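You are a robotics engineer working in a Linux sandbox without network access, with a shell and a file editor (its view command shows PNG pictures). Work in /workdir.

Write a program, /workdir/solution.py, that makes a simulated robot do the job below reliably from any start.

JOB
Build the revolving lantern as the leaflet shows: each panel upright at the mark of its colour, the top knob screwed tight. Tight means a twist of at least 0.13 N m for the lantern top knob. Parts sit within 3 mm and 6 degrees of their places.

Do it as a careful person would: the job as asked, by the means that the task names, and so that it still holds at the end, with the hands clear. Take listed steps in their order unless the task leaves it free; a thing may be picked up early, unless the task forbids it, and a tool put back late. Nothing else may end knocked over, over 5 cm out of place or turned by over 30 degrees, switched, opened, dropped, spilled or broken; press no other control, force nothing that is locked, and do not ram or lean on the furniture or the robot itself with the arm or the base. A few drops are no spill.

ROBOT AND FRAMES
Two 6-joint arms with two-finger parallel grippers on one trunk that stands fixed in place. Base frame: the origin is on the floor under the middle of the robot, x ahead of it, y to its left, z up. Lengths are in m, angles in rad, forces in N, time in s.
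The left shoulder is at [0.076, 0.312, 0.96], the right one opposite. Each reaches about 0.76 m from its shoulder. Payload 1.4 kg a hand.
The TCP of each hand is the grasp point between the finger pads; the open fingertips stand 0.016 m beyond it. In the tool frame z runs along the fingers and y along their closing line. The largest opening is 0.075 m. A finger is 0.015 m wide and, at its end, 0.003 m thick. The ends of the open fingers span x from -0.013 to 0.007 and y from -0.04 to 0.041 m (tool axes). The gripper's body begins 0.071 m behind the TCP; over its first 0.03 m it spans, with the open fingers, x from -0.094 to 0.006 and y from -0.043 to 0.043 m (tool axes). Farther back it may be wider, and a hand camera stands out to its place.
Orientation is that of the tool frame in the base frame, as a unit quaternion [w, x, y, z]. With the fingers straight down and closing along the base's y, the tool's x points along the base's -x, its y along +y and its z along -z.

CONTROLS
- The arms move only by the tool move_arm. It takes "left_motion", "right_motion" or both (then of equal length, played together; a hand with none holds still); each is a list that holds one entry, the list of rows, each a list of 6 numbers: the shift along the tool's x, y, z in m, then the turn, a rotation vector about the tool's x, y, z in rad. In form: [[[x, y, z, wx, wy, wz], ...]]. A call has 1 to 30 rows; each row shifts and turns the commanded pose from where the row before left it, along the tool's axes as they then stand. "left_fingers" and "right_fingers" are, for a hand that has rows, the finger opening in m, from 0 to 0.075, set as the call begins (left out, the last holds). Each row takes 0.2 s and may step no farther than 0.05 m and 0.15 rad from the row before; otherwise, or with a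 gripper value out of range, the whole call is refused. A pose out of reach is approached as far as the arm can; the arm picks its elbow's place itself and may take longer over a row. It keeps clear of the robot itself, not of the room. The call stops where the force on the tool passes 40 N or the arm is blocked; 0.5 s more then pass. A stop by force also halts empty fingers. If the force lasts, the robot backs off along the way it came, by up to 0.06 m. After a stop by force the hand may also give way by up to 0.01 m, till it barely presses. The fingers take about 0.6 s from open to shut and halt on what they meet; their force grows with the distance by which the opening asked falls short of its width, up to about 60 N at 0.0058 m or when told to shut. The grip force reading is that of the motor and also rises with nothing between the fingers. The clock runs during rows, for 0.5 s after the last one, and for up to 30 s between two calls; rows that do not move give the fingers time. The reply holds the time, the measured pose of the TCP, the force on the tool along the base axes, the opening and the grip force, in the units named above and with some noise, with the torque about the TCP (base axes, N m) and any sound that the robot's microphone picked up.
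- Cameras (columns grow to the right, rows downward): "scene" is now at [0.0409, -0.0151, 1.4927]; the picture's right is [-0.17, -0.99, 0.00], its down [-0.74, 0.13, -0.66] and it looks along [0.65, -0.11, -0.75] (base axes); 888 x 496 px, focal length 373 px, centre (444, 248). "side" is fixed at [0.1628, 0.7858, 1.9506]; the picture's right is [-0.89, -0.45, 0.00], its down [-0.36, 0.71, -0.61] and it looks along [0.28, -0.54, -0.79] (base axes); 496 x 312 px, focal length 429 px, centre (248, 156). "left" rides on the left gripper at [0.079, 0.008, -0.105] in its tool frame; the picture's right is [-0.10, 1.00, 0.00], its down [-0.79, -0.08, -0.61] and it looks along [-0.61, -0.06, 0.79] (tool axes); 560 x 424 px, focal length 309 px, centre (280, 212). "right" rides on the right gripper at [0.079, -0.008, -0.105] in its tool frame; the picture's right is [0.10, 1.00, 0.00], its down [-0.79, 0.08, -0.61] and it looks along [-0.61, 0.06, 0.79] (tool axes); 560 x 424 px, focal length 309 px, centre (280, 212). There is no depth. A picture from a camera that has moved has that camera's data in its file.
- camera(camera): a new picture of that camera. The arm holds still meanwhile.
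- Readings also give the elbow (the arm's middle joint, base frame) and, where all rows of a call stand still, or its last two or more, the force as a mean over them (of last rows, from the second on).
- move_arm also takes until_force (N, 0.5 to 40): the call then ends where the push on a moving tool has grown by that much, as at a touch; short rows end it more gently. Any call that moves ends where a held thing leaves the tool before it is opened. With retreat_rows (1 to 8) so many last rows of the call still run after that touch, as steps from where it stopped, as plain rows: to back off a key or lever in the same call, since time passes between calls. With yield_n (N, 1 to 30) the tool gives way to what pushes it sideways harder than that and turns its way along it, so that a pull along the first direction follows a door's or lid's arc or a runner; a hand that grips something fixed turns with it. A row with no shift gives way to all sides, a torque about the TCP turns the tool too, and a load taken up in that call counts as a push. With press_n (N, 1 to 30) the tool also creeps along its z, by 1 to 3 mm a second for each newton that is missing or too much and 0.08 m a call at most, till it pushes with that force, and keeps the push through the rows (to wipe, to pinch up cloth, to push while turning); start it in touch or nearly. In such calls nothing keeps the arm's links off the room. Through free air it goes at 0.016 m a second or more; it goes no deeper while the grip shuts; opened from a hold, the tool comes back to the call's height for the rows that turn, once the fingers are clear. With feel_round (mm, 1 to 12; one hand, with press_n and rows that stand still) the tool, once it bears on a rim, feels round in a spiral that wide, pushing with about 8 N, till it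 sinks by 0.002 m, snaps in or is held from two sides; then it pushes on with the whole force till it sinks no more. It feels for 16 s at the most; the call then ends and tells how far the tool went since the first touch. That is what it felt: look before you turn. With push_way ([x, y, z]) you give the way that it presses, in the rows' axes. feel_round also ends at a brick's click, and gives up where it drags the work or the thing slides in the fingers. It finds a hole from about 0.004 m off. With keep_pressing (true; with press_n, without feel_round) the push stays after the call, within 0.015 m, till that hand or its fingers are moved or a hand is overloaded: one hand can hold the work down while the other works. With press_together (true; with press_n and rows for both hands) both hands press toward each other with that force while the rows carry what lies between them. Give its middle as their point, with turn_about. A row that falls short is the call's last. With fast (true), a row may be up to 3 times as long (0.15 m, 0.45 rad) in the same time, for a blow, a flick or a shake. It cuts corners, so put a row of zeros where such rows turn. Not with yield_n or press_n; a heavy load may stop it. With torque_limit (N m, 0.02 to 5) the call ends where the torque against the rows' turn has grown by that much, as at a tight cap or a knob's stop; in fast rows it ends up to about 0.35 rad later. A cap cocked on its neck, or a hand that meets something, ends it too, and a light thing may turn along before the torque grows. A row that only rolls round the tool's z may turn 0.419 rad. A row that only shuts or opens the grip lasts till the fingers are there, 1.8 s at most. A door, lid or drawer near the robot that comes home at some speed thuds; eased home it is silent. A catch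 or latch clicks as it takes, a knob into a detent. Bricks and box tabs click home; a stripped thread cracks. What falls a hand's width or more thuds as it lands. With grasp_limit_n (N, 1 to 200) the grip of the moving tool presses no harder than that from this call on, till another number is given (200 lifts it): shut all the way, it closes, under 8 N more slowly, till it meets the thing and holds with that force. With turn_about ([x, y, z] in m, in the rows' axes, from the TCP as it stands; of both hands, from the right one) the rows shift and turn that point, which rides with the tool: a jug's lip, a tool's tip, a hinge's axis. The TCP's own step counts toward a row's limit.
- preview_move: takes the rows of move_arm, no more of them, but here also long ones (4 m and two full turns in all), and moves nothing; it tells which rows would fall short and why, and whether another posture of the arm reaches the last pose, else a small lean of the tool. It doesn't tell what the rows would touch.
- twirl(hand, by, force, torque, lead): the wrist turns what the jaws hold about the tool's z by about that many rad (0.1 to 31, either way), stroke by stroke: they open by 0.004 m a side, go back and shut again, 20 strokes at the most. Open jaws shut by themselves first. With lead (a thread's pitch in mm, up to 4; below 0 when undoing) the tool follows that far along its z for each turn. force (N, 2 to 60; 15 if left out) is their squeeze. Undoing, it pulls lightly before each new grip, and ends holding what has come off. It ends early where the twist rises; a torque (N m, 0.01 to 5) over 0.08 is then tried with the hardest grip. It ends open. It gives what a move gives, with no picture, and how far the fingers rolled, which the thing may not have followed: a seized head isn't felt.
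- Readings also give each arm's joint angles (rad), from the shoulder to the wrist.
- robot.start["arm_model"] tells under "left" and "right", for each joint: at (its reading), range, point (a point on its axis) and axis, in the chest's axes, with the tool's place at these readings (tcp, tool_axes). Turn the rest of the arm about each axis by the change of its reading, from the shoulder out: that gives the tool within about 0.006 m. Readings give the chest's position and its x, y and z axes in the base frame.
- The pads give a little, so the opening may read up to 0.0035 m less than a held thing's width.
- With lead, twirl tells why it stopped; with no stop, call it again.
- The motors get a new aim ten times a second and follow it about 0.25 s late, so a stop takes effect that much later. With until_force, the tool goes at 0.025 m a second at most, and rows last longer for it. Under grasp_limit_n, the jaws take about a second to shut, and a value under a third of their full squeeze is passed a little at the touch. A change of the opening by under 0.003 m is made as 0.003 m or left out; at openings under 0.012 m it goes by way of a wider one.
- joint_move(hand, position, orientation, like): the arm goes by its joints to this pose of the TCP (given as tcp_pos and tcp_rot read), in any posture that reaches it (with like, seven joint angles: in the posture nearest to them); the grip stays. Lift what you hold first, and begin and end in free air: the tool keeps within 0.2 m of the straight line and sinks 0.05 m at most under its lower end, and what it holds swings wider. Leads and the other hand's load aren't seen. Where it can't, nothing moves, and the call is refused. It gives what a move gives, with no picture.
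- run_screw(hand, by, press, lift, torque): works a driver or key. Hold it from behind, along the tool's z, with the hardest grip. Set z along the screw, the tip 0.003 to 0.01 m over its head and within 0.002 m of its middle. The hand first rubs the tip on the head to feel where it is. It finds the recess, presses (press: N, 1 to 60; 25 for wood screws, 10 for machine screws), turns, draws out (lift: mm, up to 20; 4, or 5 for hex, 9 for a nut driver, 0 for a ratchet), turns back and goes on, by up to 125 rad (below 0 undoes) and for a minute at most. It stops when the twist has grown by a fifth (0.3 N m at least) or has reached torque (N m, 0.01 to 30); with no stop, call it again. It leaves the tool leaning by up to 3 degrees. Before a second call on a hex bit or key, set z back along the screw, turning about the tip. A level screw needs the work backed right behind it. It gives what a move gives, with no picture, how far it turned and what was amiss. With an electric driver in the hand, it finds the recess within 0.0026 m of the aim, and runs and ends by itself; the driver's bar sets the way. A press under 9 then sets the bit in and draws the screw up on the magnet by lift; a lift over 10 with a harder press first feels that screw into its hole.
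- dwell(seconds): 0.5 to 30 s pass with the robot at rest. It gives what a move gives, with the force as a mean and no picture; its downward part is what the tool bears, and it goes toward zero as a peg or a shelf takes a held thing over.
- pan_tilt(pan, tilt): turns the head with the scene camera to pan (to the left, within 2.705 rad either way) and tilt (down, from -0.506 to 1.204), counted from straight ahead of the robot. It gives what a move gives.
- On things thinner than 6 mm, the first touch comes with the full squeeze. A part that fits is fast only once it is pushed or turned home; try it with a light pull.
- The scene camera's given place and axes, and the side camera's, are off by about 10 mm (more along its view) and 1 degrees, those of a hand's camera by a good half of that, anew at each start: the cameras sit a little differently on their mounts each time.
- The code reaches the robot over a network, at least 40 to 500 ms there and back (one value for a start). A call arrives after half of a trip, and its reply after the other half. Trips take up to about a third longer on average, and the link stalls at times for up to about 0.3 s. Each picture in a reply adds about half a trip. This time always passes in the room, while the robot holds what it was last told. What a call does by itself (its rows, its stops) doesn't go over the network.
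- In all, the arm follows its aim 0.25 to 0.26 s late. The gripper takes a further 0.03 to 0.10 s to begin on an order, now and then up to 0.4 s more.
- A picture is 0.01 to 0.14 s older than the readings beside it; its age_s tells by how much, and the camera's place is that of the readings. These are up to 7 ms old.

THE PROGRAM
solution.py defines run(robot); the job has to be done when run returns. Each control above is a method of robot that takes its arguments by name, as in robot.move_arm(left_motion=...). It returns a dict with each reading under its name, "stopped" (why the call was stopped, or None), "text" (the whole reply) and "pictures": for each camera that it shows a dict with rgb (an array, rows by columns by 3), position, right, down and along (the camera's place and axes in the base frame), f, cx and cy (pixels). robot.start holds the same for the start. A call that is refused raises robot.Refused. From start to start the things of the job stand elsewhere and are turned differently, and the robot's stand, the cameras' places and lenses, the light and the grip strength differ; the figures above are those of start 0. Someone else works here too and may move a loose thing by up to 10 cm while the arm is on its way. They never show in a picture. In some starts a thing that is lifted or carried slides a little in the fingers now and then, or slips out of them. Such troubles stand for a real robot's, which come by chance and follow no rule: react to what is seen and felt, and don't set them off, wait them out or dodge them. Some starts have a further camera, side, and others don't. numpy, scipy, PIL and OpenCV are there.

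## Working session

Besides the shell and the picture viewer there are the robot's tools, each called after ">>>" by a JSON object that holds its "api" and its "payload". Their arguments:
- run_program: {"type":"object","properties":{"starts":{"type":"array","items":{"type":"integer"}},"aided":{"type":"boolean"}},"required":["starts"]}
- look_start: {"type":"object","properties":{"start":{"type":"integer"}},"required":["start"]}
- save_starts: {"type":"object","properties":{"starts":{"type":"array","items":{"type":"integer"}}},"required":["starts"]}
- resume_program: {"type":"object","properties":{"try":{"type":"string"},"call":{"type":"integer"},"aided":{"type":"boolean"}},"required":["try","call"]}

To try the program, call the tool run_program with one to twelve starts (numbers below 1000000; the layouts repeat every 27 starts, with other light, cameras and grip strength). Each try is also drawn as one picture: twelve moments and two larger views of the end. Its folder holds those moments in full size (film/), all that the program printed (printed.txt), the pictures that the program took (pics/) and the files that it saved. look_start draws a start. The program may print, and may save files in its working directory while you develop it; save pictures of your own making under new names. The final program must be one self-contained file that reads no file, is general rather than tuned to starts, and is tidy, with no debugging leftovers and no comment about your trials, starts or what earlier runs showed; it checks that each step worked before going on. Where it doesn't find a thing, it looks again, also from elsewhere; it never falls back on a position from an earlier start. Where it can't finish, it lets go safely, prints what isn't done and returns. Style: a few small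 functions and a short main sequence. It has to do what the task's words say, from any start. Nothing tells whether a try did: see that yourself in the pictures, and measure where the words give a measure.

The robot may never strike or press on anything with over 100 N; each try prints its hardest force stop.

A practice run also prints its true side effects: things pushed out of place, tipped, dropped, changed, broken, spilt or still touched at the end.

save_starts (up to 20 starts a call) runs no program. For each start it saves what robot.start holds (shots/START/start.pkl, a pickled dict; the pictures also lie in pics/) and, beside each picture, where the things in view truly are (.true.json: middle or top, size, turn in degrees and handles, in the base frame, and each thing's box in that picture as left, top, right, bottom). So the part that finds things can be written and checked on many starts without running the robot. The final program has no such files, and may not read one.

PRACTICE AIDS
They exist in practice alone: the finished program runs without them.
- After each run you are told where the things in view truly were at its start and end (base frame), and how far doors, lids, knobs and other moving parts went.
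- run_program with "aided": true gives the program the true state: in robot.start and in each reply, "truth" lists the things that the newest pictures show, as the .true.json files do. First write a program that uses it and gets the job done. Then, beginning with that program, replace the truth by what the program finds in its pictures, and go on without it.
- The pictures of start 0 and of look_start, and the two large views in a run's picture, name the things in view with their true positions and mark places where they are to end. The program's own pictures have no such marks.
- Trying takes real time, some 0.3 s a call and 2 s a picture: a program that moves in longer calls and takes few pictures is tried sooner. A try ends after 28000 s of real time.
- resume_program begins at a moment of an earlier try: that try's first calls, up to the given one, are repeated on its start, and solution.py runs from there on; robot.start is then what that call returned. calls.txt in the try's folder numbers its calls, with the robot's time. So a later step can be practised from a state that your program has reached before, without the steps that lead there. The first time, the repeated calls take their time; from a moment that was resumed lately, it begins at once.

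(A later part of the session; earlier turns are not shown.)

```bash
cd /workdir && cat src/p6_cell.py
```

```text
# ---------------------------------------------------------------- the workplace

STANDING, LYING = np.eye(3)[None], rz(degrees(0, 360, 30)) @ ry(-np.pi / 2)
TURNS = {"base": rz(degrees(0, 90, 10)), "stand": rz(degrees(0, 180, 10)), "rack": rz(degrees(0, 180, 10)),
         "leaflet": rz(degrees(-20, 21, 10)), "roof": rz(degrees(0, 90, 10)), "drum": STANDING, "light": STANDING,
         "knob": np.vstack([LYING, STANDING])}
# The knob stands, lies on its side, or lies with its point down.
KNOB_RESTS = np.vstack([STANDING, *(rz(degrees(0, 360, 10)) @ ry(-tilt * DEG) for tilt in (88, 114))])
HOLDERS = ("base", "stand", "rack")
TABLE_TOP = np.array([[0.2, -0.62], [0.98, 0.62]])
BACK = frame(p=(0, 0, -0.05))
WIDE, NEAR = (40, 20, 10, 5, 2.5, 2), (14, 7, 3.5, 2, 2)
LOOSE = {"post": (0.2, 0.2, 0.2, 0.7, 0.7, 0.7), "panel": (0.5, 0.5, 0.2, 2, 0.2, 0.5)}


def kind(part):
    return "panel" if part.name in MARKS else part.name.split()[0]


def rattle(block):
    """The plays of the parts that stand loosely in a block."""
    return [Play([part], part.pose, LOOSE[kind(part)]) for part in block.children if block.name != "base"]


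def unhidden(eyes, points, hiders):
    """Per eye, which share of the points it sees past the hiders."""
    return np.array([(cast(hiders, eye, unit(points - eye))[0] > norm(points - eye)).mean() for eye in eyes])


class Cell:
    """The robot and what it knows of the things on the table."""

    def __init__(self, robot):
        self.robot, self.arms = robot, [Arm(robot, name) for name in SIDE]
        self.things, self.homes, self.lost, self.tints, self.head_error = {}, {}, set(), {}, np.eye(4)
        self.random, self.table_edge, self.tried_grasps = np.random.default_rng(0), TABLE_TOP[0, 0], []

    def world(self):
        return list(dict.fromkeys([*self.things.values(), *(body for arm in self.arms for body in arm.bodies())]))

    def loose(self):
        """The things that rest on the table itself."""
        return [body for body in self.things.values() if not body.parent and body.name != "leaflet"]

    def apart_from(self, body):
        return [other for other in self.things.values() if other not in body.family()]

    def blocks_for(self, body):
        """What the body may have fallen onto."""
        return [] if body.name in HOLDERS else [self.things[name] for name in HOLDERS]

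    def obstacles(self, arm, *more):
        """All that the arm has to keep clear of; the other arm gets a wide berth."""
        own, other = arm.bodies(), self.other_arm(arm)
        berth = padded(skin([other.hand, *other.fingers, *other.knuckles, *other.links[1:]]), 0.04)
        return cKDTree(np.vstack([skin([body for body in self.world() if body not in own]), berth, *more]))

    def other_arm(self, arm):
        return self.arms[arm is self.arms[0]]

    def nearest_arm(self, body):
        return min(self.arms, key=lambda arm: norm(arm.root - body.middle))

    def view(self, arm=None):
        """A new picture from the arm's camera, or from the head's."""
        name = arm.name if arm else "scene"
        picture = self.robot.camera(camera=name)["pictures"][name]
        pose = arm.pose @ arm.mount if arm else self.head_error @ camera_pose(picture)
        view = View(picture, pose, self.tints.get(name))
        self.tints[name] = view.table_tint
        return view

    def travel(self, arm, goal, margin=0.015, **options):
        """Take the arm to the goal round all that is in the way: widely if it can, and a little closer if need be."""
        obstacles = self.obstacles(arm)
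        wide = [room for room in (0.033, 0.023) if room > margin + 4 * MM]
        for room in *wide, margin, margin - 4 * MM, margin - 7 * MM:
            route = arm.route(goal, obstacles, room)
            if route:
                return arm.pass_through(route, obstacles, **options)
        self.back_out(arm)
        raise Trouble(f"the {arm.name} arm finds no free way")

    def back_out(self, arm):
        """If the hand is among the things, draw it out the way that it came in."""
        things = cKDTree(skin([body for body in self.things.values() if body not in arm.bodies()]))
        if arm.clearance(arm.q[None], things, 0.01)[0] < 0.01:
            arm.line(shifted(arm.pose, 0.04 * UP) if arm.held else arm.pose @ BACK, 0.008)

    def make_room(self, arm=None):
        """Park the arms, but for this one. A parked arm hardly sags, so its reading tells what it is aimed at."""
        for other in self.random.permutation(self.arms):
            if other is not arm and np.abs(other.q - other.parking).max() > 0.15:
                self.travel(other, chain(other.root, other.parking)[-1], 0.025)
                other.aim = other.reading

    def vantages(self, arm, point, near, far, margin, *more):
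        """Poses of the tool, clear of things, from which its camera sees the point."""
        uniform, count = self.random.uniform, 12000
        ways = unit(self.random.normal(size=(count, 3)) * [1, 1, 0] + UP * uniform(0.3, 2, (count, 1)))
        R = rz(heading(ways)) @ ry(np.pi + np.arccos(ways[:, 2])) @ rz(uniform(-np.pi, np.pi, count)) @ ry(0.39)
        T = frame(R, point + ways * uniform(near, far, (count, 1)) - R @ arm.mount[:3, 3])
        T = T[(arm.leeway(T) > 0.1) & (norm(T[:, :2, 3] - arm.root[:2]) > 0.2) & (T[:, 0, 3] > 0.18)]
        obstacles, free = self.obstacles(arm, *more), T[:0]
        for batch in np.array_split(T, len(T) // 150 + 1):
            if len(batch) and len(free) < 25:
                free = np.vstack([free, batch[arm.clearance(joints(arm.root, batch), obstacles, margin) >= margin]])
        return free

    def refit(self, view, body, spread=(15, 15, 1.5, 0.5, 0.5, 15), reaches=WIDE[1:]):
        """Fit a thing on the table to the view. The match, or None if it is not about where it was."""
        before = [(part, part.local) for part in body.family()]
        match = fit([view], [on_table(body, spread)], self.world(), reaches)
        if rattle(body):
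            match = fit([view], [on_table(body, (3, 3, 1.5, 0.5, 0.5, 3)), *rattle(body)], self.world(), (12, 6, 3, 2))
        self.share = match.share(*body.family())  # dev
        if match.share(*body.family()) > (0.22 if body.name == "knob" else 0.5) and match.count(*body.family()) > 12:
            return match
        for part, local in before:
            part.local = local
        return None

    def rest(self, body, R):
        """Note that a thing rests so turned where it is, on the table or on a block."""
        body.pose = resting(body.shape, R, body.middle, level_at(body.middle, self.blocks_for(body)))

    def search(self, view, body, reach):
        """Put a thing where the view shows it best, within this reach of where it was. True if it fits there."""
        before = body.pose
        turns = np.vstack([TURNS.get(body.name, LYING), LYING[:12 * (body.name in ("light", "drum"))]])
        if body.name in HOLDERS:
            turns = rz(heading(before[:3, 0]) + degrees(-40, 41, 10))
        area = np.clip(body.middle[:2] + [[-reach], [reach]], *TABLE_TOP)
        if search(view, body, self.world(), turns, area, self.blocks_for(body)) < 0.3:
            body.pose = before
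        return body.pose is not before


# ---------------------------------------------------------------- finding things

def tell_panels(cell, view, rack):
    scores = []
    for panel in rack.children:
        others = [body for body in cell.world() + rack.family() if body is not panel]
        scores.append({colour: view.agreement([Body(colour, SHAPES[colour], panel.pose)], others, [colour])[0]
                       for colour in MARKS})
    order = max(itertools.permutations(MARKS), key=lambda order: sum(s[c] for s, c in zip(scores, order)))
    for panel, colour in zip(rack.children, order):
        panel.name, panel.shape = colour, SHAPES[colour]


def tell_marks(cell, view, base):
    """Turn the base's model by quarters till its marks have the colours that the picture shows."""
    others = [body for body in cell.world() if body is not base]
    base.pose = max(base.pose @ frame(rz(degrees(0, 360, 90))), key=lambda T: view.agreement(
        [Body("base", base.shape, T)], others, ["yellow", "green", "blue"])[0])


def discover(cell, view):
    """Find what is not yet known of the kit, anywhere on the table; a block is found with the parts in it."""
    for name in [name for name in TURNS if name not in cell.things]:
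        body = Body(name, SHAPES[name])
        for k in range(4):
            if name == "stand":
                Body(f"post {k + 1}", SHAPES["post"], frame(p=((k - 1.5) * 48 * MM, 0, 10 * MM)), body)
            if name == "rack":
                Body("panel", SHAPES["other"], frame(p=(0, (k - 1.5) * 50 * MM, 6 * MM)), body)
        if search(view, body, cell.world() + body.children, TURNS[name], TABLE_TOP) > 0.3:
            if name == "rack":
                tell_panels(cell, view, body)
            if name == "base":
                tell_marks(cell, view, body)
            cell.things.update({part.name: part for part in body.family()})


def find_table_edge(view):
    """How far ahead the table begins."""
    x, y = np.mgrid[0.1:0.5:0.002, -0.4:0.4:0.01]
    table = view.read(view.looks, np.dstack([x, y, 0 * x + TABLE]), M["table"]) > 0.5
    table = cv2.morphologyEx(table.astype(np.uint8), cv2.MORPH_OPEN, np.ones((7, 1)))
    return np.median(x[table.argmax(0), 0]) + 0.012


def close_views(cell, body, elevation=0.8):
    """Pictures of a thing from close by, taken with a free hand, each from another side."""
    arms = sorted((arm for arm in cell.arms if not arm.held), key=lambda arm: norm(arm.root - body.middle))
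    for attempt, arm in enumerate([arms[0], arms[0], arms[-1]]):
        cell.make_room(arm)
        poses = cell.vantages(arm, body.middle, 0.22 + 0.04 * attempt, 0.36 + 0.06 * attempt, 0.04)
        if len(poses):
            eyes = (poses @ arm.mount)[:, :3, 3]
            cost = np.abs(unit(eyes - body.middle)[:, 2] - elevation) + norm(eyes - body.middle)
            cost += (-0.1 if attempt else 0.1) * norm(joints(arm.root, poses) - arm.q)
            around = body.shape.corners[::3] + 0.01 * unit(body.shape.corners[::3] - body.shape.middle)
            cost -= 3 * unhidden(eyes, apply(body.pose, around), cell.apart_from(body))
            cell.travel(arm, poses[cost.argmin()], 0.03, fingers=0.075, rest=1)
            yield cell.view(arm)


def wide_views(cell):
    """Pictures of the whole table: from the head, and then from each free hand, high up."""
    cell.make_room()
    yield cell.view()
    for arm, y in itertools.product(cell.arms, (0.3, -0.05)):
        poses = cell.vantages(arm, np.array([0.52, y * SIDE[arm.name], TABLE]), 0.4, 0.55, 0.05)
        poses = poses[poses[:, 2, 3] > TABLE + 0.23]
        if len(poses) and not arm.held:
            cell.make_room(arm)
            cell.travel(arm, poses[(poses @ arm.mount)[:, 2, 2].argmin()], 0.04, fingers=0.075, rest=1)
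            yield cell.view(arm)


def inspect(cell, body):
    """Find a thing round where it was, from close by. True if it is found."""
    for view in close_views(cell, body):
        before = body.pose
        found = cell.search(view, body, 0.12) and cell.refit(view, body) or cell.refit(view, body)
        print(" inspect", body.name, bool(found), round(cell.share, 2), show(gap(before, body.pose)))  # dev
        debug(cell, view, f"inspect {body.name}")  # dev
        if found:
            cell.rest(body, body.pose[:3, :3])
            return True
        body.pose = before
    return False


def inspect_knob(cell, knob):
    """Likewise for the knob, whose ways of resting look alike from some sides: look till its outline leaves no doubt."""
    votes = np.zeros(len(KNOB_RESTS))
    for view in close_views(cell, knob, 0.6):
        before = knob.pose
        cell.search(view, knob, 0.12)
        overlaps = view.overlaps(knob, KNOB_RESTS)
        if overlaps.max() < 0.72:
            knob.pose = before
            print(" inspect knob none", overlaps.max().round(2))  # dev
            debug(cell, view, "inspect knob")  # dev
            continue
        votes += overlaps
        R = KNOB_RESTS[votes.argmax()]
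        cell.rest(knob, R)
        cell.refit(view, knob, (10, 10, 1.5, 0.5, 0.5, 5))
        cell.rest(knob, knob.pose[:3, :3])
        lead = votes.max() - votes[KNOB_RESTS[:, :, 2] @ R[:, 2] < np.cos(22 * DEG)].max()
        print(" inspect knob", overlaps.max().round(2), "lead", lead.round(3), "lean", round(lean(knob.pose) / DEG), round(cell.share, 2), knob.middle.round(3), [(t["centre"], t["tilt"]) for t in cell.robot.truth or [] if "knob" in t["name"]])  # dev
        debug(cell, view, "inspect knob")  # dev
        if lead > 0.04:
            break
    return votes.any()


def find_again(cell, body):
    """Find a thing that may have moved: round where it was, else anywhere on the table."""
    look = inspect_knob if body.name == "knob" else inspect
    if not (look(cell, body) or any(cell.search(view, body, 1.5) and look(cell, body) for view in wide_views(cell))):
        raise Trouble(f"the {body.name} is nowhere to be seen")


def look_over(cell):
    """See from the head whether all is where it was, and have a close look at what is not."""
    cell.make_room()
    view, moved = cell.view(), []
    for body in cell.loose():
        before = body.pose
        match = fit([view], [on_table(body, (3, 3, 1, 0.3, 0.3, 2))], cell.world(), (5, 3, 2))
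        shift, body.pose = norm(body.pose[:3, 3] - before[:3, 3]), before
        if match.count(*body.family()) > 4 and (match.share(*body.family()) < 0.3 or shift > 0.015):
            moved.append(body)
        print(f" [{body.name} {match.share(*body.family()):.2f}/{match.count(*body.family()):.0f} {shift * 1e3:.0f}]", end="")  # dev
    print()  # dev
    debug(cell, view, "look over")  # dev
    for body in moved:
        find_again(cell, body)


# ---------------------------------------------------------------- getting ready

def solve_calibration(cell, shots, mounts):
    """The base's pose, and per arm the root, the joints' offsets and the camera's mount that make all pictures agree.

    The wrists may be degrees off, yet with the hand straight ahead and down the TCP is within millimetres of its reading.
    """
    hands, angles, seen, weights = map(np.array, zip(*shots))
    read_roots, guess = np.array([arm.read_root for arm in cell.arms]), cell.things["base"].pose
    ahead = np.array([0, 0.2, 1.8, np.pi - 2, 0, 0])

    def unpack(x):
        offsets, shifts = x[:24].reshape(2, 2, 6)
        roots = read_roots + x[24:30].reshape(2, 3)
        roots += (chain(read_roots, ahead)[-1] - chain(read_roots, ahead + offsets)[-1])[:, :3, 3]
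        base = frame(rz(heading(guess[:3, 0]) + x[-1]), [*guess[:2, 3] + x[-3:-1], TABLE])
        return base, roots, offsets, np.array([mount for mount, _ in mounts]) @ nudge(shifts)

    def misses(x):
        base, roots, offsets, placed = unpack(x)
        cameras = chain(roots[hands], angles + offsets[hands])[-1] @ placed[hands]
        return np.concatenate([np.ravel(offsets / np.repeat([0.006, 0.06], 3)), x[24:30] / (4 * MM),
                               *(weight @ shift for (_, weight), shift in zip(mounts, x[12:24].reshape(2, 6))),
                               np.einsum("nij,nj->ni", weights, gap(cameras @ seen, base)).ravel()])

    result = least_squares(misses, np.zeros(33), loss="soft_l1", f_scale=2, x_scale=0.01)
    print(" worst", np.abs(result.fun).max().round(1), (result.x[24:30] * 1e3).round())  # dev
    if np.abs(result.fun).max() > 9 or np.abs(result.x[24:30]).max() > 14 * MM:
        raise Trouble("the pictures of the base contradict each other")
    return unpack(result.x)


def whitener(information, floor):
    """The matrix that turns a miss into standard deviations; floor (mm, degrees) is what a fit can't do better than."""
    covariance = 0.25 * np.linalg.inv(information + np.eye(6)) + np.diag(np.repeat(np.multiply(floor, [MM, DEG]), 3) ** 2)
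    return np.linalg.cholesky(np.linalg.inv(covariance)).T


def find_mount(arm, view):
    """Where the camera truly sits on the hand, by the fingers in its picture, and how well that is known."""
    play = Play([view], view.pose, (4, 4, 9, 0.4, 0.4, 0.4))
    match = fit([view], [play], arm.bodies(), (30, 15, 8, 4, 2.5), fixed=arm.fingers)
    prior = np.diag((play.spread * np.repeat([MM, DEG], 3)) ** -2)
    return inverse(arm.pose) @ view.pose, whitener(match.information + prior / 4, (0.3, 0.02))


def varied(arm, poses, count):
    """So many of the poses, as unlike each other as can be, in an order that keeps the way short."""
    q = joints(arm.root, poses) * [2, 2, 2, 1, 1, 0.6]
    chosen, tour = [np.argmin(norm(joints(arm.root, poses) - arm.q))], []
    while len(chosen) < count:
        chosen.append(np.argmax(norm(q[:, None] - q[chosen]).min(1)))
    while chosen:
        tour.append(chosen.pop(np.argmin(norm(q[chosen] - q[tour[-1]])) if tour else 0))
    return poses[tour]


def sighting(cell, view, reach):
    """The base's pose in a camera that may be degrees off, and the matrix that weighs a miss of it."""
    base, spread = cell.things["base"], (25, 25, 25, 4, 4, 5)
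    before = base.middle
    match = cell.refit(view, base, spread, WIDE) or cell.search(view, base, reach) and cell.refit(view, base, spread, WIDE)
    debug(cell, view, "calibrate")  # dev
    if not match or norm(base.middle - before) > reach:
        raise Trouble("the base is not to be seen where it was")
    to_middle = np.kron(np.eye(2), base.pose[:3, :3])
    to_middle[:3, 3:] = np.cross(base.pose[:3, :3].T, base.middle - base.pose[:3, 3]).T
    return inverse(view.pose) @ base.pose, whitener(to_middle.T @ match.information @ to_middle, (1, 0.15))


def calibrate(cell):
    """Look at the base from several sides with each hand, to learn how the readings differ from the truth."""
    base, shots = cell.things["base"], []
    mounts = [(arm.mount, np.eye(6) * 100) for arm in cell.arms]
    for k, arm in enumerate(cell.arms):
        cell.make_room(arm)
        for n, pose in enumerate(varied(arm, cell.vantages(arm, base.pose[:3, 3] + 0.04 * UP, 0.26, 0.44, 0.055), 5)):
            cell.travel(arm, pose, 0.045, fingers=0.075, rest=1)
            view = cell.view(arm)
            if n == 0:
                mounts[k] = find_mount(arm, view)
            shots.append((k, arm.q - arm.offsets, *sighting(cell, view, 0.04 if n else 0.08)))
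            base.pose, *corrections = solve_calibration(cell, shots, mounts)
            for one, *correction in zip(cell.arms, *corrections):
                one.root, one.offsets, one.mount = correction
                one.stand_at(one.reading)
    print("calibration", [((arm.offsets / DEG).round(1), ((arm.root - arm.read_root) * 1e3).round()) for arm in cell.arms], base.pose[:3, 3], heading(base.pose[:3, 0]) / DEG)  # dev
    truth(cell, "base")  # dev


def calibrate_head(cell, bodies):
    """Learn how the head's camera truly sits, by bodies whose places are known."""
    cell.make_room()
    view = cell.view()
    before = view.pose
    for _ in range(2):
        fit([view], [Play([view], view.pose, (10, 10, 15, 1, 1, 1))], cell.world(), WIDE[1:], fixed=bodies)
    cell.head_error = view.pose @ inverse(before) @ cell.head_error
    print("head", show(gap(before, view.pose)))  # dev
    return view


def raise_arms(cell):
    """Swing the arms up and aside, and turn the head to the table."""
    for arm in cell.arms:
        raised = np.minimum(arm.q + [0, -0.2, 0, 0.05, 0, 0], HIGHEST - 0.06)
        arm.pass_through([arm.q, raised, arm.parking], cell.obstacles(arm))
    cell.robot.pan_tilt(pan=0, tilt=1.0)


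def discover_all(cell, names):
    """Look the table over, from more and more places, till these things are found."""
    for view in wide_views(cell):
        discover(cell, view)
        debug(cell, view, "survey")  # dev
        if names <= cell.things.keys():
            return
    raise Trouble(f"not to be seen: {', '.join(names - cell.things.keys())}")


def survey(cell):
    """Find the kit, and calibrate the arms and the cameras by it."""
    cell.things = {}
    discover_all(cell, {"base"})
    calibrate(cell)
    calibrate_head(cell, [cell.things["base"]])
    cell.things = {"base": cell.things["base"]}
    discover_all(cell, TURNS.keys() - {"leaflet"})
    for body in cell.loose()[1:]:
        find_again(cell, body)
    cell.homes = {body: (body.parent, body.local) for body in cell.things.values()}
    view = calibrate_head(cell, [body for body in cell.things.values() if body.name != "leaflet"])
    cell.table_edge = find_table_edge(view)
```

```bash
cd /workdir && cat src/p7_handling.py
```

```text
# ---------------------------------------------------------------- taking and putting

# How a part is held: at which points (the best first), how wide it is there, how far beyond the TCP the point lies
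# (all in mm), along which lines the fingers may close, with what force, how far off level and how slanted (degrees).
Grip = namedtuple("Grip", "points width depth lines force tilts slants", defaults=[(0,), range(-50, 76, 5)])
ROUND = rz(degrees(0, 360, 15))[:, :, 1]
GRIPS = {
    "base": Grip([(0, 0, 168), (0, 0, 179)], 5.8, 6, ROUND, 200),
    "light": Grip([(0, 0, 16)], 30, 11, ROUND, 25),
    "drum": Grip([(0, 0, 63.5)], 15.8, 9, ROUND, 30),
    "post": Grip([(0, 0, z) for z in (117, 105, 127)], 18, 2, ROUND[::6], 200),
    "panel": Grip([(x, 0, 111) for x in (0, -15, 15, -30, 30)], 4.1, 3, ROUND[::12], 200, (0, -3.5, 3.5, -7, 7)),
    "roof": Grip([(0, 0, 20)], 23.8, 9, ROUND, 200),
    "knob": Grip([(0, 0, 10)], 25.2, 10, ROUND, 200),
    "tip": Grip([(0, 0, 144)], 30, 11, ROUND[::12], 10),
}
# Grips that only serve to bring a part nearer: the knob a little askew or end to end, else any way and at a stretch;
# the roof by the bars between its windows.
ASKEW = rx(np.add.outer([0, 180], [-15, 0, 15, 80, 90, 100]).ravel() * DEG)[:, :, 1]
ANY_WAY = np.vstack([rz(degrees(0, 360, 10))[:, :, 1] @ R for R in KNOB_RESTS[1::36]])
SPARE_GRIPS = {
    "knob": [Grip([(0, 0, 15)], 29, 10, ASKEW, 25, (0, -8, 8, -16, 16), range(24, 58, 2)),
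             Grip([(-2, 0, 15), (0, 0, 15), (3, 0, 12)], 29, 13, ANY_WAY, 25, (0, -8, 8, -16, 16), range(45, 60))],
    "roof": [Grip([R @ (x, 0, 9) for x in (-27, 27)], 24, 13, rz(degrees(-20, 21, 10))[:, :, 1] @ R.T, 200)
             for R in rz(degrees(0, 360, 90))],
}
Plan = namedtuple("Plan", "arm part grip grasp goal lift drop")


def righted(part):
    """The pose that a part is taken in: if it leans in a slot or hole, where it would wedge, it is set upright."""
    R = (upright(part.pose) if part.parent else part.pose)[:3, :3]
    return frame(R, part.middle - R @ part.shape.middle)


def point_off_pad(T):
    """How far (mm) the knob's point is from the middle of a pad's end, at those poses in the hand where it bears on it."""
    return np.where(np.abs(T[..., 1, 2]) > 0.82, norm(apply(T, 0.033 * UP)[..., ::2] / MM - (0.5, 9)), 0)


def grasps(part, grip):
    """Poses of the tool, in the part's frame, with the fingers at various slants, and their ranks.

    A part is only ever tilted toward the middle of its block; tilted outward, it would lift the block with it.
    To pass between the posts, the fingers take a panel the farther ahead the more they slant.
    """
    T, tilts, slants = righted(part), np.array(grip.tilts), np.array(grip.slants)
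    lines = grip.lines @ T[:3, :3].T
    R = rz(heading(lines[np.abs(lines[:, 2]) < 0.2]) - np.pi / 2) @ rx(tilts * DEG)[:, None]
    R = R[:, :, None] @ ry(np.pi - slants * DEG)
    points = apply(T, np.array(grip.points) * MM)
    poses = frame(R, points[:, None, None, None] - R[..., 2] * grip.depth * MM)
    point, tilt = np.indices(poses.shape[:4])[:2]
    keep = poses[..., 2, 1] * (poses[..., :2, 1] @ ((part.parent or part).middle - part.middle)[:2]) < 1e-6
    if kind(part) == "panel":
        ahead = -np.sign(poses[..., :3, 0] @ T[:3, 0]) * np.array(grip.points)[point, 0]
        keep &= np.abs(slants - 25 - 0.75 * ahead) < 27.5
    off = point_off_pad(inverse(poses) @ T) * (part.name == "knob")
    keep &= off < 4.3
    return inverse(T) @ poses[keep], (point + np.abs(tilts[tilt]) + off)[keep]


def between_pads(part, T):
    """A part's poses in the hand once the fingers have shut: a panel lies flat to the pads, midway between them."""
    if kind(part) != "panel":
        return T
    T = frame(turn(np.cross(T[..., :3, 1] * np.sign(T[..., 1, 1:2]), [0, 1, 0]))) @ T
    return shifted(T, -T[..., :3, 3] * [0, 1, 0])


def stations(T, rise):
    """The tool's poses at a place, on the way back along the fingers and on the way straight up."""
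    return np.stack([T, T @ frame(p=BACK[:3, 3] / 2), T @ BACK, shifted(T, rise / 2 * UP), shifted(T, rise * UP)], -3)


def slant(T):
    """How far the fingers are from pointing straight down."""
    return np.pi - lean(T)


def options(cell, part, grip, goals, lift, drop):
    """The ways of moving a part that are in reach, the easiest first: cost, arm, grasp, goal, the tool's pose there."""
    holders, found = [arm for arm in cell.arms if arm.held is part], []
    held, rank = (inverse(part.local)[None], np.zeros(1)) if holders else grasps(part, grip)
    least = -0.1 if holders else 0.01
    for tried in cell.tried_grasps:
        miss = gap(tried, righted(part) @ held)
        rank = rank + 15 * np.exp(-(norm(miss[:, :3]) / 0.05) ** 2 - (norm(miss[:, 3:]) / 0.25) ** 2)
    for arm in holders or [arm for arm in cell.arms if not arm.held]:
        leeway = np.ones(1) if holders else arm.leeway(stations(righted(part) @ held, lift)).min(-1)
        near = np.flatnonzero(leeway > least)
        if len(near) and len(goals):
            put = goals[:, None] @ inverse(between_pads(part, inverse(held[near])))
            leeway = np.minimum(leeway[near], arm.leeway(stations(put, drop)).min(-1))
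            cost = 0.15 / (np.clip(leeway, 0, 0.5) + 0.1) + 0.3 * slant(put) + 0.06 * rank[near]
            found += [(cost[i, j], arm, held[near[j]], goals[i], put[i, j]) for i, j in np.argwhere(leeway > least)]
    return sorted(found, key=first)


def plan_move(cell, part, goals, lift, drop, grip=None):
    """A way to take the part and put it at one of the goals that is in reach and clear of things, or None."""
    grip = grip or GRIPS[kind(part)]
    if kind(part) == "post" and not part.parent:
        grip = grip._replace(depth=14)
    width, known = grip.width * MM, {}
    carried = [body for arm in cell.arms for body in arm.hand.family()]
    others = cKDTree(skin([body for body in cell.apart_from(part) if body not in carried]))
    own = cKDTree(skin(part.family()))

    def room(arm, T, rise, opening, obstacles, slack):
        key = arm, opening, obstacles, (T.round(3) + 0.0).tobytes()
        if key not in known:
            arm.spread_fingers(opening)
            q = joints(arm.root, stations(T, rise))
            known[key] = arm.clearance(q[:1], obstacles, 0.01, slack, False)[0]
            if known[key] >= 0.006:
                known[key] = arm.clearance(q[:5 if rise else 3], obstacles, 0.01, slack, False).min()
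            arm.spread_fingers(arm.width)
        return known[key]

    def can_take(arm, T, margin):
        return (room(arm, T, 0, width + 0.022, others, 0.004) >= margin
                and room(arm, T, 0, width + 0.022, own, 0.008) >= margin)

    def can_put(arm, T, margin):
        return (room(arm, T, drop, width + 0.008, others, 0.005) >= margin
                and (kind(part) != "panel" or room(arm, T, drop, width, others, 0.003) >= margin))

    reachable = options(cell, part, grip, goals, lift, drop)
    for margin in (0.01, 0.006, 0.002)[:2 + (part in carried)]:
        for _, arm, grasp, goal, put in reachable:
            if (arm.held or can_take(arm, righted(part) @ grasp, margin)) and can_put(arm, put, margin):
                return Plan(arm, part, grip, grasp, goal, lift, drop)
    return None


def reach_for(cell, plan):
    """Look at the part from close by and, if it is where the plan has it, put the open fingers round it."""
    arm, part = plan.arm, plan.part
    cell.make_room(arm)
    planned, thing = righted(part) @ plan.grasp, part.parent or part
    cell.tried_grasps.append(planned)
    cell.travel(arm, planned @ BACK, fingers=plan.grip.width * MM + 0.022, rest=1)
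    view = cell.view(arm)
    seen, found = cell.refit(view, thing), righted(part) @ plan.grasp
    change = gap(planned, found)
    print(" reach", part.name, arm.name, "tilt", round(slant(planned) / DEG), "change", show(change), round(cell.share, 2))  # dev
    debug(cell, view, f"reach {part.name}")  # dev
    if not seen or norm(change[:3]) > 0.018 or norm(change[3:]) > 12 * DEG:
        find_again(cell, thing)
        raise Trouble(f"the {part.name} is not where it was")
    arm.line(found @ frame(p=BACK[:3, 3] / 2))
    arm.settle(found, 1.5 * MM, found[:3, 2])


def came_along(cell, arm, block):
    """Whether a block is seen to have come up with the part that was to be drawn out of it."""
    view, before, level, tries = cell.view(arm), block.pose, block.middle[2], []
    for height, spread in (0, (6, 6, 0.3, 0.1, 0.1, 3)), (0.012, (8, 8, 5, 5, 5, 3)), (0.024, (8, 8, 5, 5, 5, 3)):
        block.pose = shifted(before, height * UP)
        match = fit([view], [on_table(block, spread)], cell.world(), WIDE[1:])
        tries.append((match.share(*block.family()), block.middle[2] - level))
    block.pose = before
    print("  along", np.round(tries, 3).tolist(), round(match.count(*block.family())))  # dev
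    debug(cell, view, "along")  # dev
    return any(share > max(tries[0][0] + 0.15, 0.5) and risen > 6 * MM for share, risen in tries[1:])


def pick(cell, plan):
    """Take the part and lift it."""
    arm, part, grip, block = plan.arm, plan.part, plan.grip, plan.part.parent
    reach_for(cell, plan)
    arm.set_fingers(0, grip.force)
    print("  grip", arm.width)  # dev
    if not max(0.4 * grip.width, grip.width - 8) < arm.width / MM < 1.2 * grip.width + 1.5:
        let_go(arm, 0.022)
        raise Lost(part, "was not between the fingers")
    part.pose, start = righted(part), arm.pose
    arm.take(part)
    part.local = between_pads(part, shifted(inverse(plan.grasp), (part.local @ plan.grasp)[:3, 3] * [1, 0, 1]))
    arm.rise(plan.lift + 0.002)
    if block and block.name != "base" and came_along(cell, arm, block):
        arm.line(shifted(start, -0.003 * UP), 0.005)
        let_go(arm, 0.022, block)
        raise Lost(part, "is wedged in its block")


def let_go(arm, extra=0.008, parent=None):
    """Open the fingers and draw the hand back along them."""
    arm.give(parent)
    arm.set_fingers(arm.width + extra + 0.002)
    arm.line(arm.pose @ BACK)


def set_down(cell, plan):
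    """Carry the held part to its goal, and let go of it there."""
    arm, at = plan.arm, plan.goal @ inverse(plan.part.local)
    cell.travel(arm, shifted(at, plan.drop * UP))
    arm.settle(shifted(at, 0.005 * UP), 2 * MM)
    arm.line(shifted(at, -0.003 * UP), 0.004)
    let_go(arm, 0.012)


# ---------------------------------------------------------------- fitting a part to the lantern

LEANS = turn(np.array([(a, b, 0) for a in (0, -1, 1) for b in (0, -1, 1)]) * 3.5 * DEG)


def put_at(things, poses):
    for thing, pose in zip(things, poses):
        thing.pose = pose


def posts_of(base):
    return [part for part in base.children if kind(part) == "post"]


def leaning(base):
    return [post for post in posts_of(base) if lean(post.local) > 2.2 * DEG]


def see_posts(cell, views):
    """Fit the lantern's posts to the views: each stands upright, or leans as far as its hole lets it."""
    for post in posts_of(cell.things["base"]):
        before, tries = post.local, []
        for n, R in enumerate(LEANS):
            post.local = frame(R, before[:3, 3])
            spread = 1.5 if n else 0.4
            match = fit(views, [Play([post], post.pose, (0.01, 0.01, 0.01, spread, spread, 1))], cell.world(), (8, 4, 2))
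            tries.append((match.share(post) - (0.09 if n else 0), post.local))
            if n == 0 and (match.share(post) > 0.85 or match.count(post) < 40):
                break
        post.local = frame(max(tries, key=first)[1][:3, :3], before[:3, 3])
        if post not in leaning(post.parent):
            post.local = frame(p=before[:3, 3])


class Fitting:
    """One hand leads a part down onto its seat in the lantern while the other hand's camera watches."""

    def __init__(self, cell, plan):
        self.cell, self.arm, self.part, self.base = cell, plan.arm, plan.part, cell.things["base"]
        self.watcher = cell.other_arm(plan.arm)
        self.seat, self.top, self.watching = inverse(self.base.pose) @ plan.goal, plan.drop, None

    def tool(self, height, aside=(0, 0)):
        """The tool's pose that holds the part so high over its seat."""
        return self.base.pose @ self.seat @ frame(p=(*aside, height)) @ inverse(self.part.local)

    def miss(self):
        return gap(self.base.pose @ self.seat, self.part.pose)

    def floor(self):
        """How high over its seat the part is when the fingertips come down on the base."""
        tips = apply(inverse(self.part.pose), skin(self.arm.fingers))[:, 2].min()
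        return max(0.022 - self.seat[2, 3] - tips, 0)

    def watch(self, height):
        """Bring the watcher to where it sees the part's foot at this height, across the other camera's line of sight."""
        cell, watcher, at = self.cell, self.watcher, self.tool(height)
        foot, corners = at @ self.part.local, self.part.shape.corners
        swept = padded(np.vstack([self.arm.skin_at(T) for T in stations(self.tool(0), self.top)]), 0.025)
        poses = cell.vantages(watcher, foot[:3, 3], 0.22, 0.4, 0.03, swept)
        if len(poses) < 8:
            cell.make_room(watcher)
            poses = cell.vantages(watcher, foot[:3, 3], 0.22, 0.5, 0.028, swept)
        if not len(poses):
            raise Trouble("there is no place to watch from")
        eyes = (poses @ watcher.mount)[:, :3, 3] - foot[:3, 3]
        hand = [Body("hand", body.shape, at @ body.local) for body in self.arm.fingers + self.arm.knuckles]
        apart = heading(eyes) - heading((at @ self.arm.mount)[:3, 3] - foot[:3, 3])
        cost = (3 if kind(self.part) == "panel" else 1.2) * np.cos(apart) ** 2 + 0.8 * unit(eyes)[:, 2] ** 2
        cost += 4 * norm(eyes) + 0.15 * norm(joints(watcher.root, poses) - watcher.q)
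        rim = apply(foot, corners[corners[:, 2] < 3 * MM])
        cost -= 2 * unhidden(eyes + foot[:3, 3], rim, cell.apart_from(self.part) + hand)
        cell.travel(watcher, poses[cost.argmin()], 0.025, fingers=0.075, rest=1)
        view, before = cell.view(watcher), self.base.middle
        debug(cell, view, "watch")  # dev
        if not cell.refit(view, self.base) or norm(self.base.middle - before) > 0.025:
            find_again(cell, self.base)
            raise Trouble("the lantern is not where it was")
        self.watching = view.pose

    def fit_views(self, views):
        """Fit the lantern and the part to both views, from several guesses, and keep what fits best."""
        things, tries = [self.base, self.part, views[1]], []
        pivot, spread = (self.arm.pose, (3, 1, 3, 2, 3, 2)) if self.arm.held else (self.part.pose, (2, 2, 4, 2, 2, 2))
        if self.arm.held and kind(self.part) == "panel":
            self.part.local, spread = between_pads(self.part, self.part.local), (3, 0.15, 3, 0.15, 3, 0.15)
        before = [thing.pose for thing in things]
        for reaches, swing in (NEAR, 0), (NEAR[2:], 0), (WIDE, 0), (NEAR, 6), (NEAR, -6):
            put_at(things, before)
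            self.part.pose = pivot @ frame(ry(swing * DEG)) @ inverse(pivot) @ self.part.pose
            plays = [Play([self.base, views[1]], frame(p=self.base.middle), (6, 6, 3, 0.5, 0.5, 1)),
                     on_table(self.base, (2, 2, 0.5, 0.2, 0.2, 1.5)), Play([self.part], pivot, spread)]
            match = fit(views, plays, self.cell.world(), reaches)
            score = match.share(self.part) + match.share(*self.base.family()) - 0.03 * (len(tries) > 1)
            tries.append((score, match, [thing.pose for thing in things]))
            score, match, poses = max(tries, key=first)
            if len(tries) > 1 and match.share(self.part) > 0.82 and match.share(*self.base.family()) > 0.65:
                break
        put_at(things, poses)
        return match

    def sight(self):
        """See with both cameras where the lantern stands and how the part lies; tell how much of the part is seen."""
        views = [self.cell.view(self.arm), self.cell.view(self.watcher)]
        views[1].pose = self.watching
        before = self.part.local, self.base.pose  # dev
        match = self.fit_views(views)
        self.watching = views[1].pose
        see_posts(self.cell, views)
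        print("  sight", round(match.share(*self.base.family()), 2), round(match.share(self.part), 2), "slid", show(gap(inverse(before[0]), inverse(self.part.local))), "base", show(gap(before[1], self.base.pose))[:3], "miss", show(self.miss()), [float(round(lean(b.local) / DEG, 1)) for b in leaning(self.base)])  # dev
        debug(self.cell, views, f"sight {self.part.name}")  # dev
        if match.share(*self.base.family()) < 0.4:
            raise Trouble("the lantern is not where it was")
        if self.arm.held and kind(self.part) in ("panel", "roof") and leaning(self.base):
            raise Trouble("a post leans")
        return match.share(self.part)

    def align(self, height):
        for _ in range(4):
            self.arm.settle(self.tool(height), 1.5 * MM, tries=2)
            if self.sight() < 0.3:
                raise Trouble(f"the {self.part.name} is not to be seen in the fingers")
            if norm(self.miss()[:2]) < 2 * MM and norm(self.miss()[3:]) < 1.2 * DEG:
                return

    def poke(self, height, aside):
        """Feel down past the rim at this height, and stop as soon as the part is pushed aside. True if it got past."""
        self.arm.settle(self.tool(height + 4 * MM, aside), 0.8 * MM, tries=5)
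        start, through = self.miss(), max(height - 4.5 * MM, self.floor() + 2.6 * MM)
        for depth in (1, 3.5, 6, 8.5, 12):
            self.arm.line(self.tool(height - depth * MM, aside), 0.003)
            miss = self.miss()
            on_rim = depth > 8 and miss[2] > height - 1.8 * MM
            if miss[2] < through or on_rim or norm(miss[:2] - start[:2]) > 2.5 * MM:
                break
        print("  poke", round(height * 1e3), show(start)[:3], depth, show(miss))  # dev
        return miss[2] < through

    def enter(self, height):
        """Get the part past the rim at this height; where it lands on the rim, lift it and try a little aside."""
        for n in range(8):
            if n % 2 == 0:
                self.align(height + 7 * MM)
            if self.poke(height, 0.35 * MM * np.sqrt(n) * rz(2.4 * n)[:2, 0]):
                return
        raise Trouble(f"the {self.part.name} does not go in")

    def wiggle(self, height):
        """Press toward this height while circling, which frees a part that has wedged."""
        self.arm.follow([self.tool(height, 2 * MM * R[:2, 0]) for R in rz(degrees(0, 361, 60))] + [self.tool(height)], 0.005)

    def lower(self, height):
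        """Lead the part down in short steps, as long as it follows."""
        step = 0.008
        while self.miss()[2] > height + 3 * MM:
            top = self.miss()[2]
            aim = max(top - step, height - 3 * MM)
            self.arm.line(self.tool(aim), 0.005)
            step = min(1.5 * step, 0.013)
            if self.miss()[2] > max((top + aim) / 2, height + 3 * MM):
                self.wiggle(self.miss()[2] - 0.008)
                print("  wiggled", round(aim * 1e3), show(self.miss()))  # dev
                step = 0.008
                if self.miss()[2] > top - 2.5 * MM:
                    return

    def lead_in(self, rims):
        """Bring the held part over the lantern and down past its rims onto its seat; failing that, back up."""
        self.watch(rims[0])
        self.cell.travel(self.arm, self.tool(self.top), 0.012)
        try:
            self.sight()
            if self.top > rims[0] + 0.03:
                self.align(self.top - 0.012)
            for rim in rims:
                self.enter(rim)
            if rims[-1] > 0.05:
                self.lower(rims[-1] - 0.025)
                self.sight()
            self.lower(self.floor())
            if self.miss()[2] > self.floor() + 4 * MM:
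                self.sight()
                self.lower(self.floor())
            print("  down", show(self.miss()))  # dev
            if self.miss()[2] > self.floor() + 6 * MM:
                raise Trouble(f"the {self.part.name} sticks")
        except Trouble:
            self.arm.rise(max(self.top - self.miss()[2], 0))
            raise

    def release(self):
        """Let go of the part, and check that it sits on its seat."""
        self.arm.line(self.tool(self.miss()[2] - 0.005), 0.005)
        let_go(self.arm, parent=self.base)
        self.part.local = self.seat @ frame(p=max(self.miss()[2], 0) * UP)
        seen, miss, tilt = self.sight(), self.miss(), (5.5 if kind(self.part) == "post" else 4) * DEG
        if seen < 0.35 or norm(miss[:2]) > 3 * MM or miss[2] > 3.5 * MM or norm(miss[3:5]) > tilt:
            raise Lost(self.part, "does not sit right")
        if kind(self.part) != "post" or self.part not in leaning(self.base):
            self.part.local = self.seat
```

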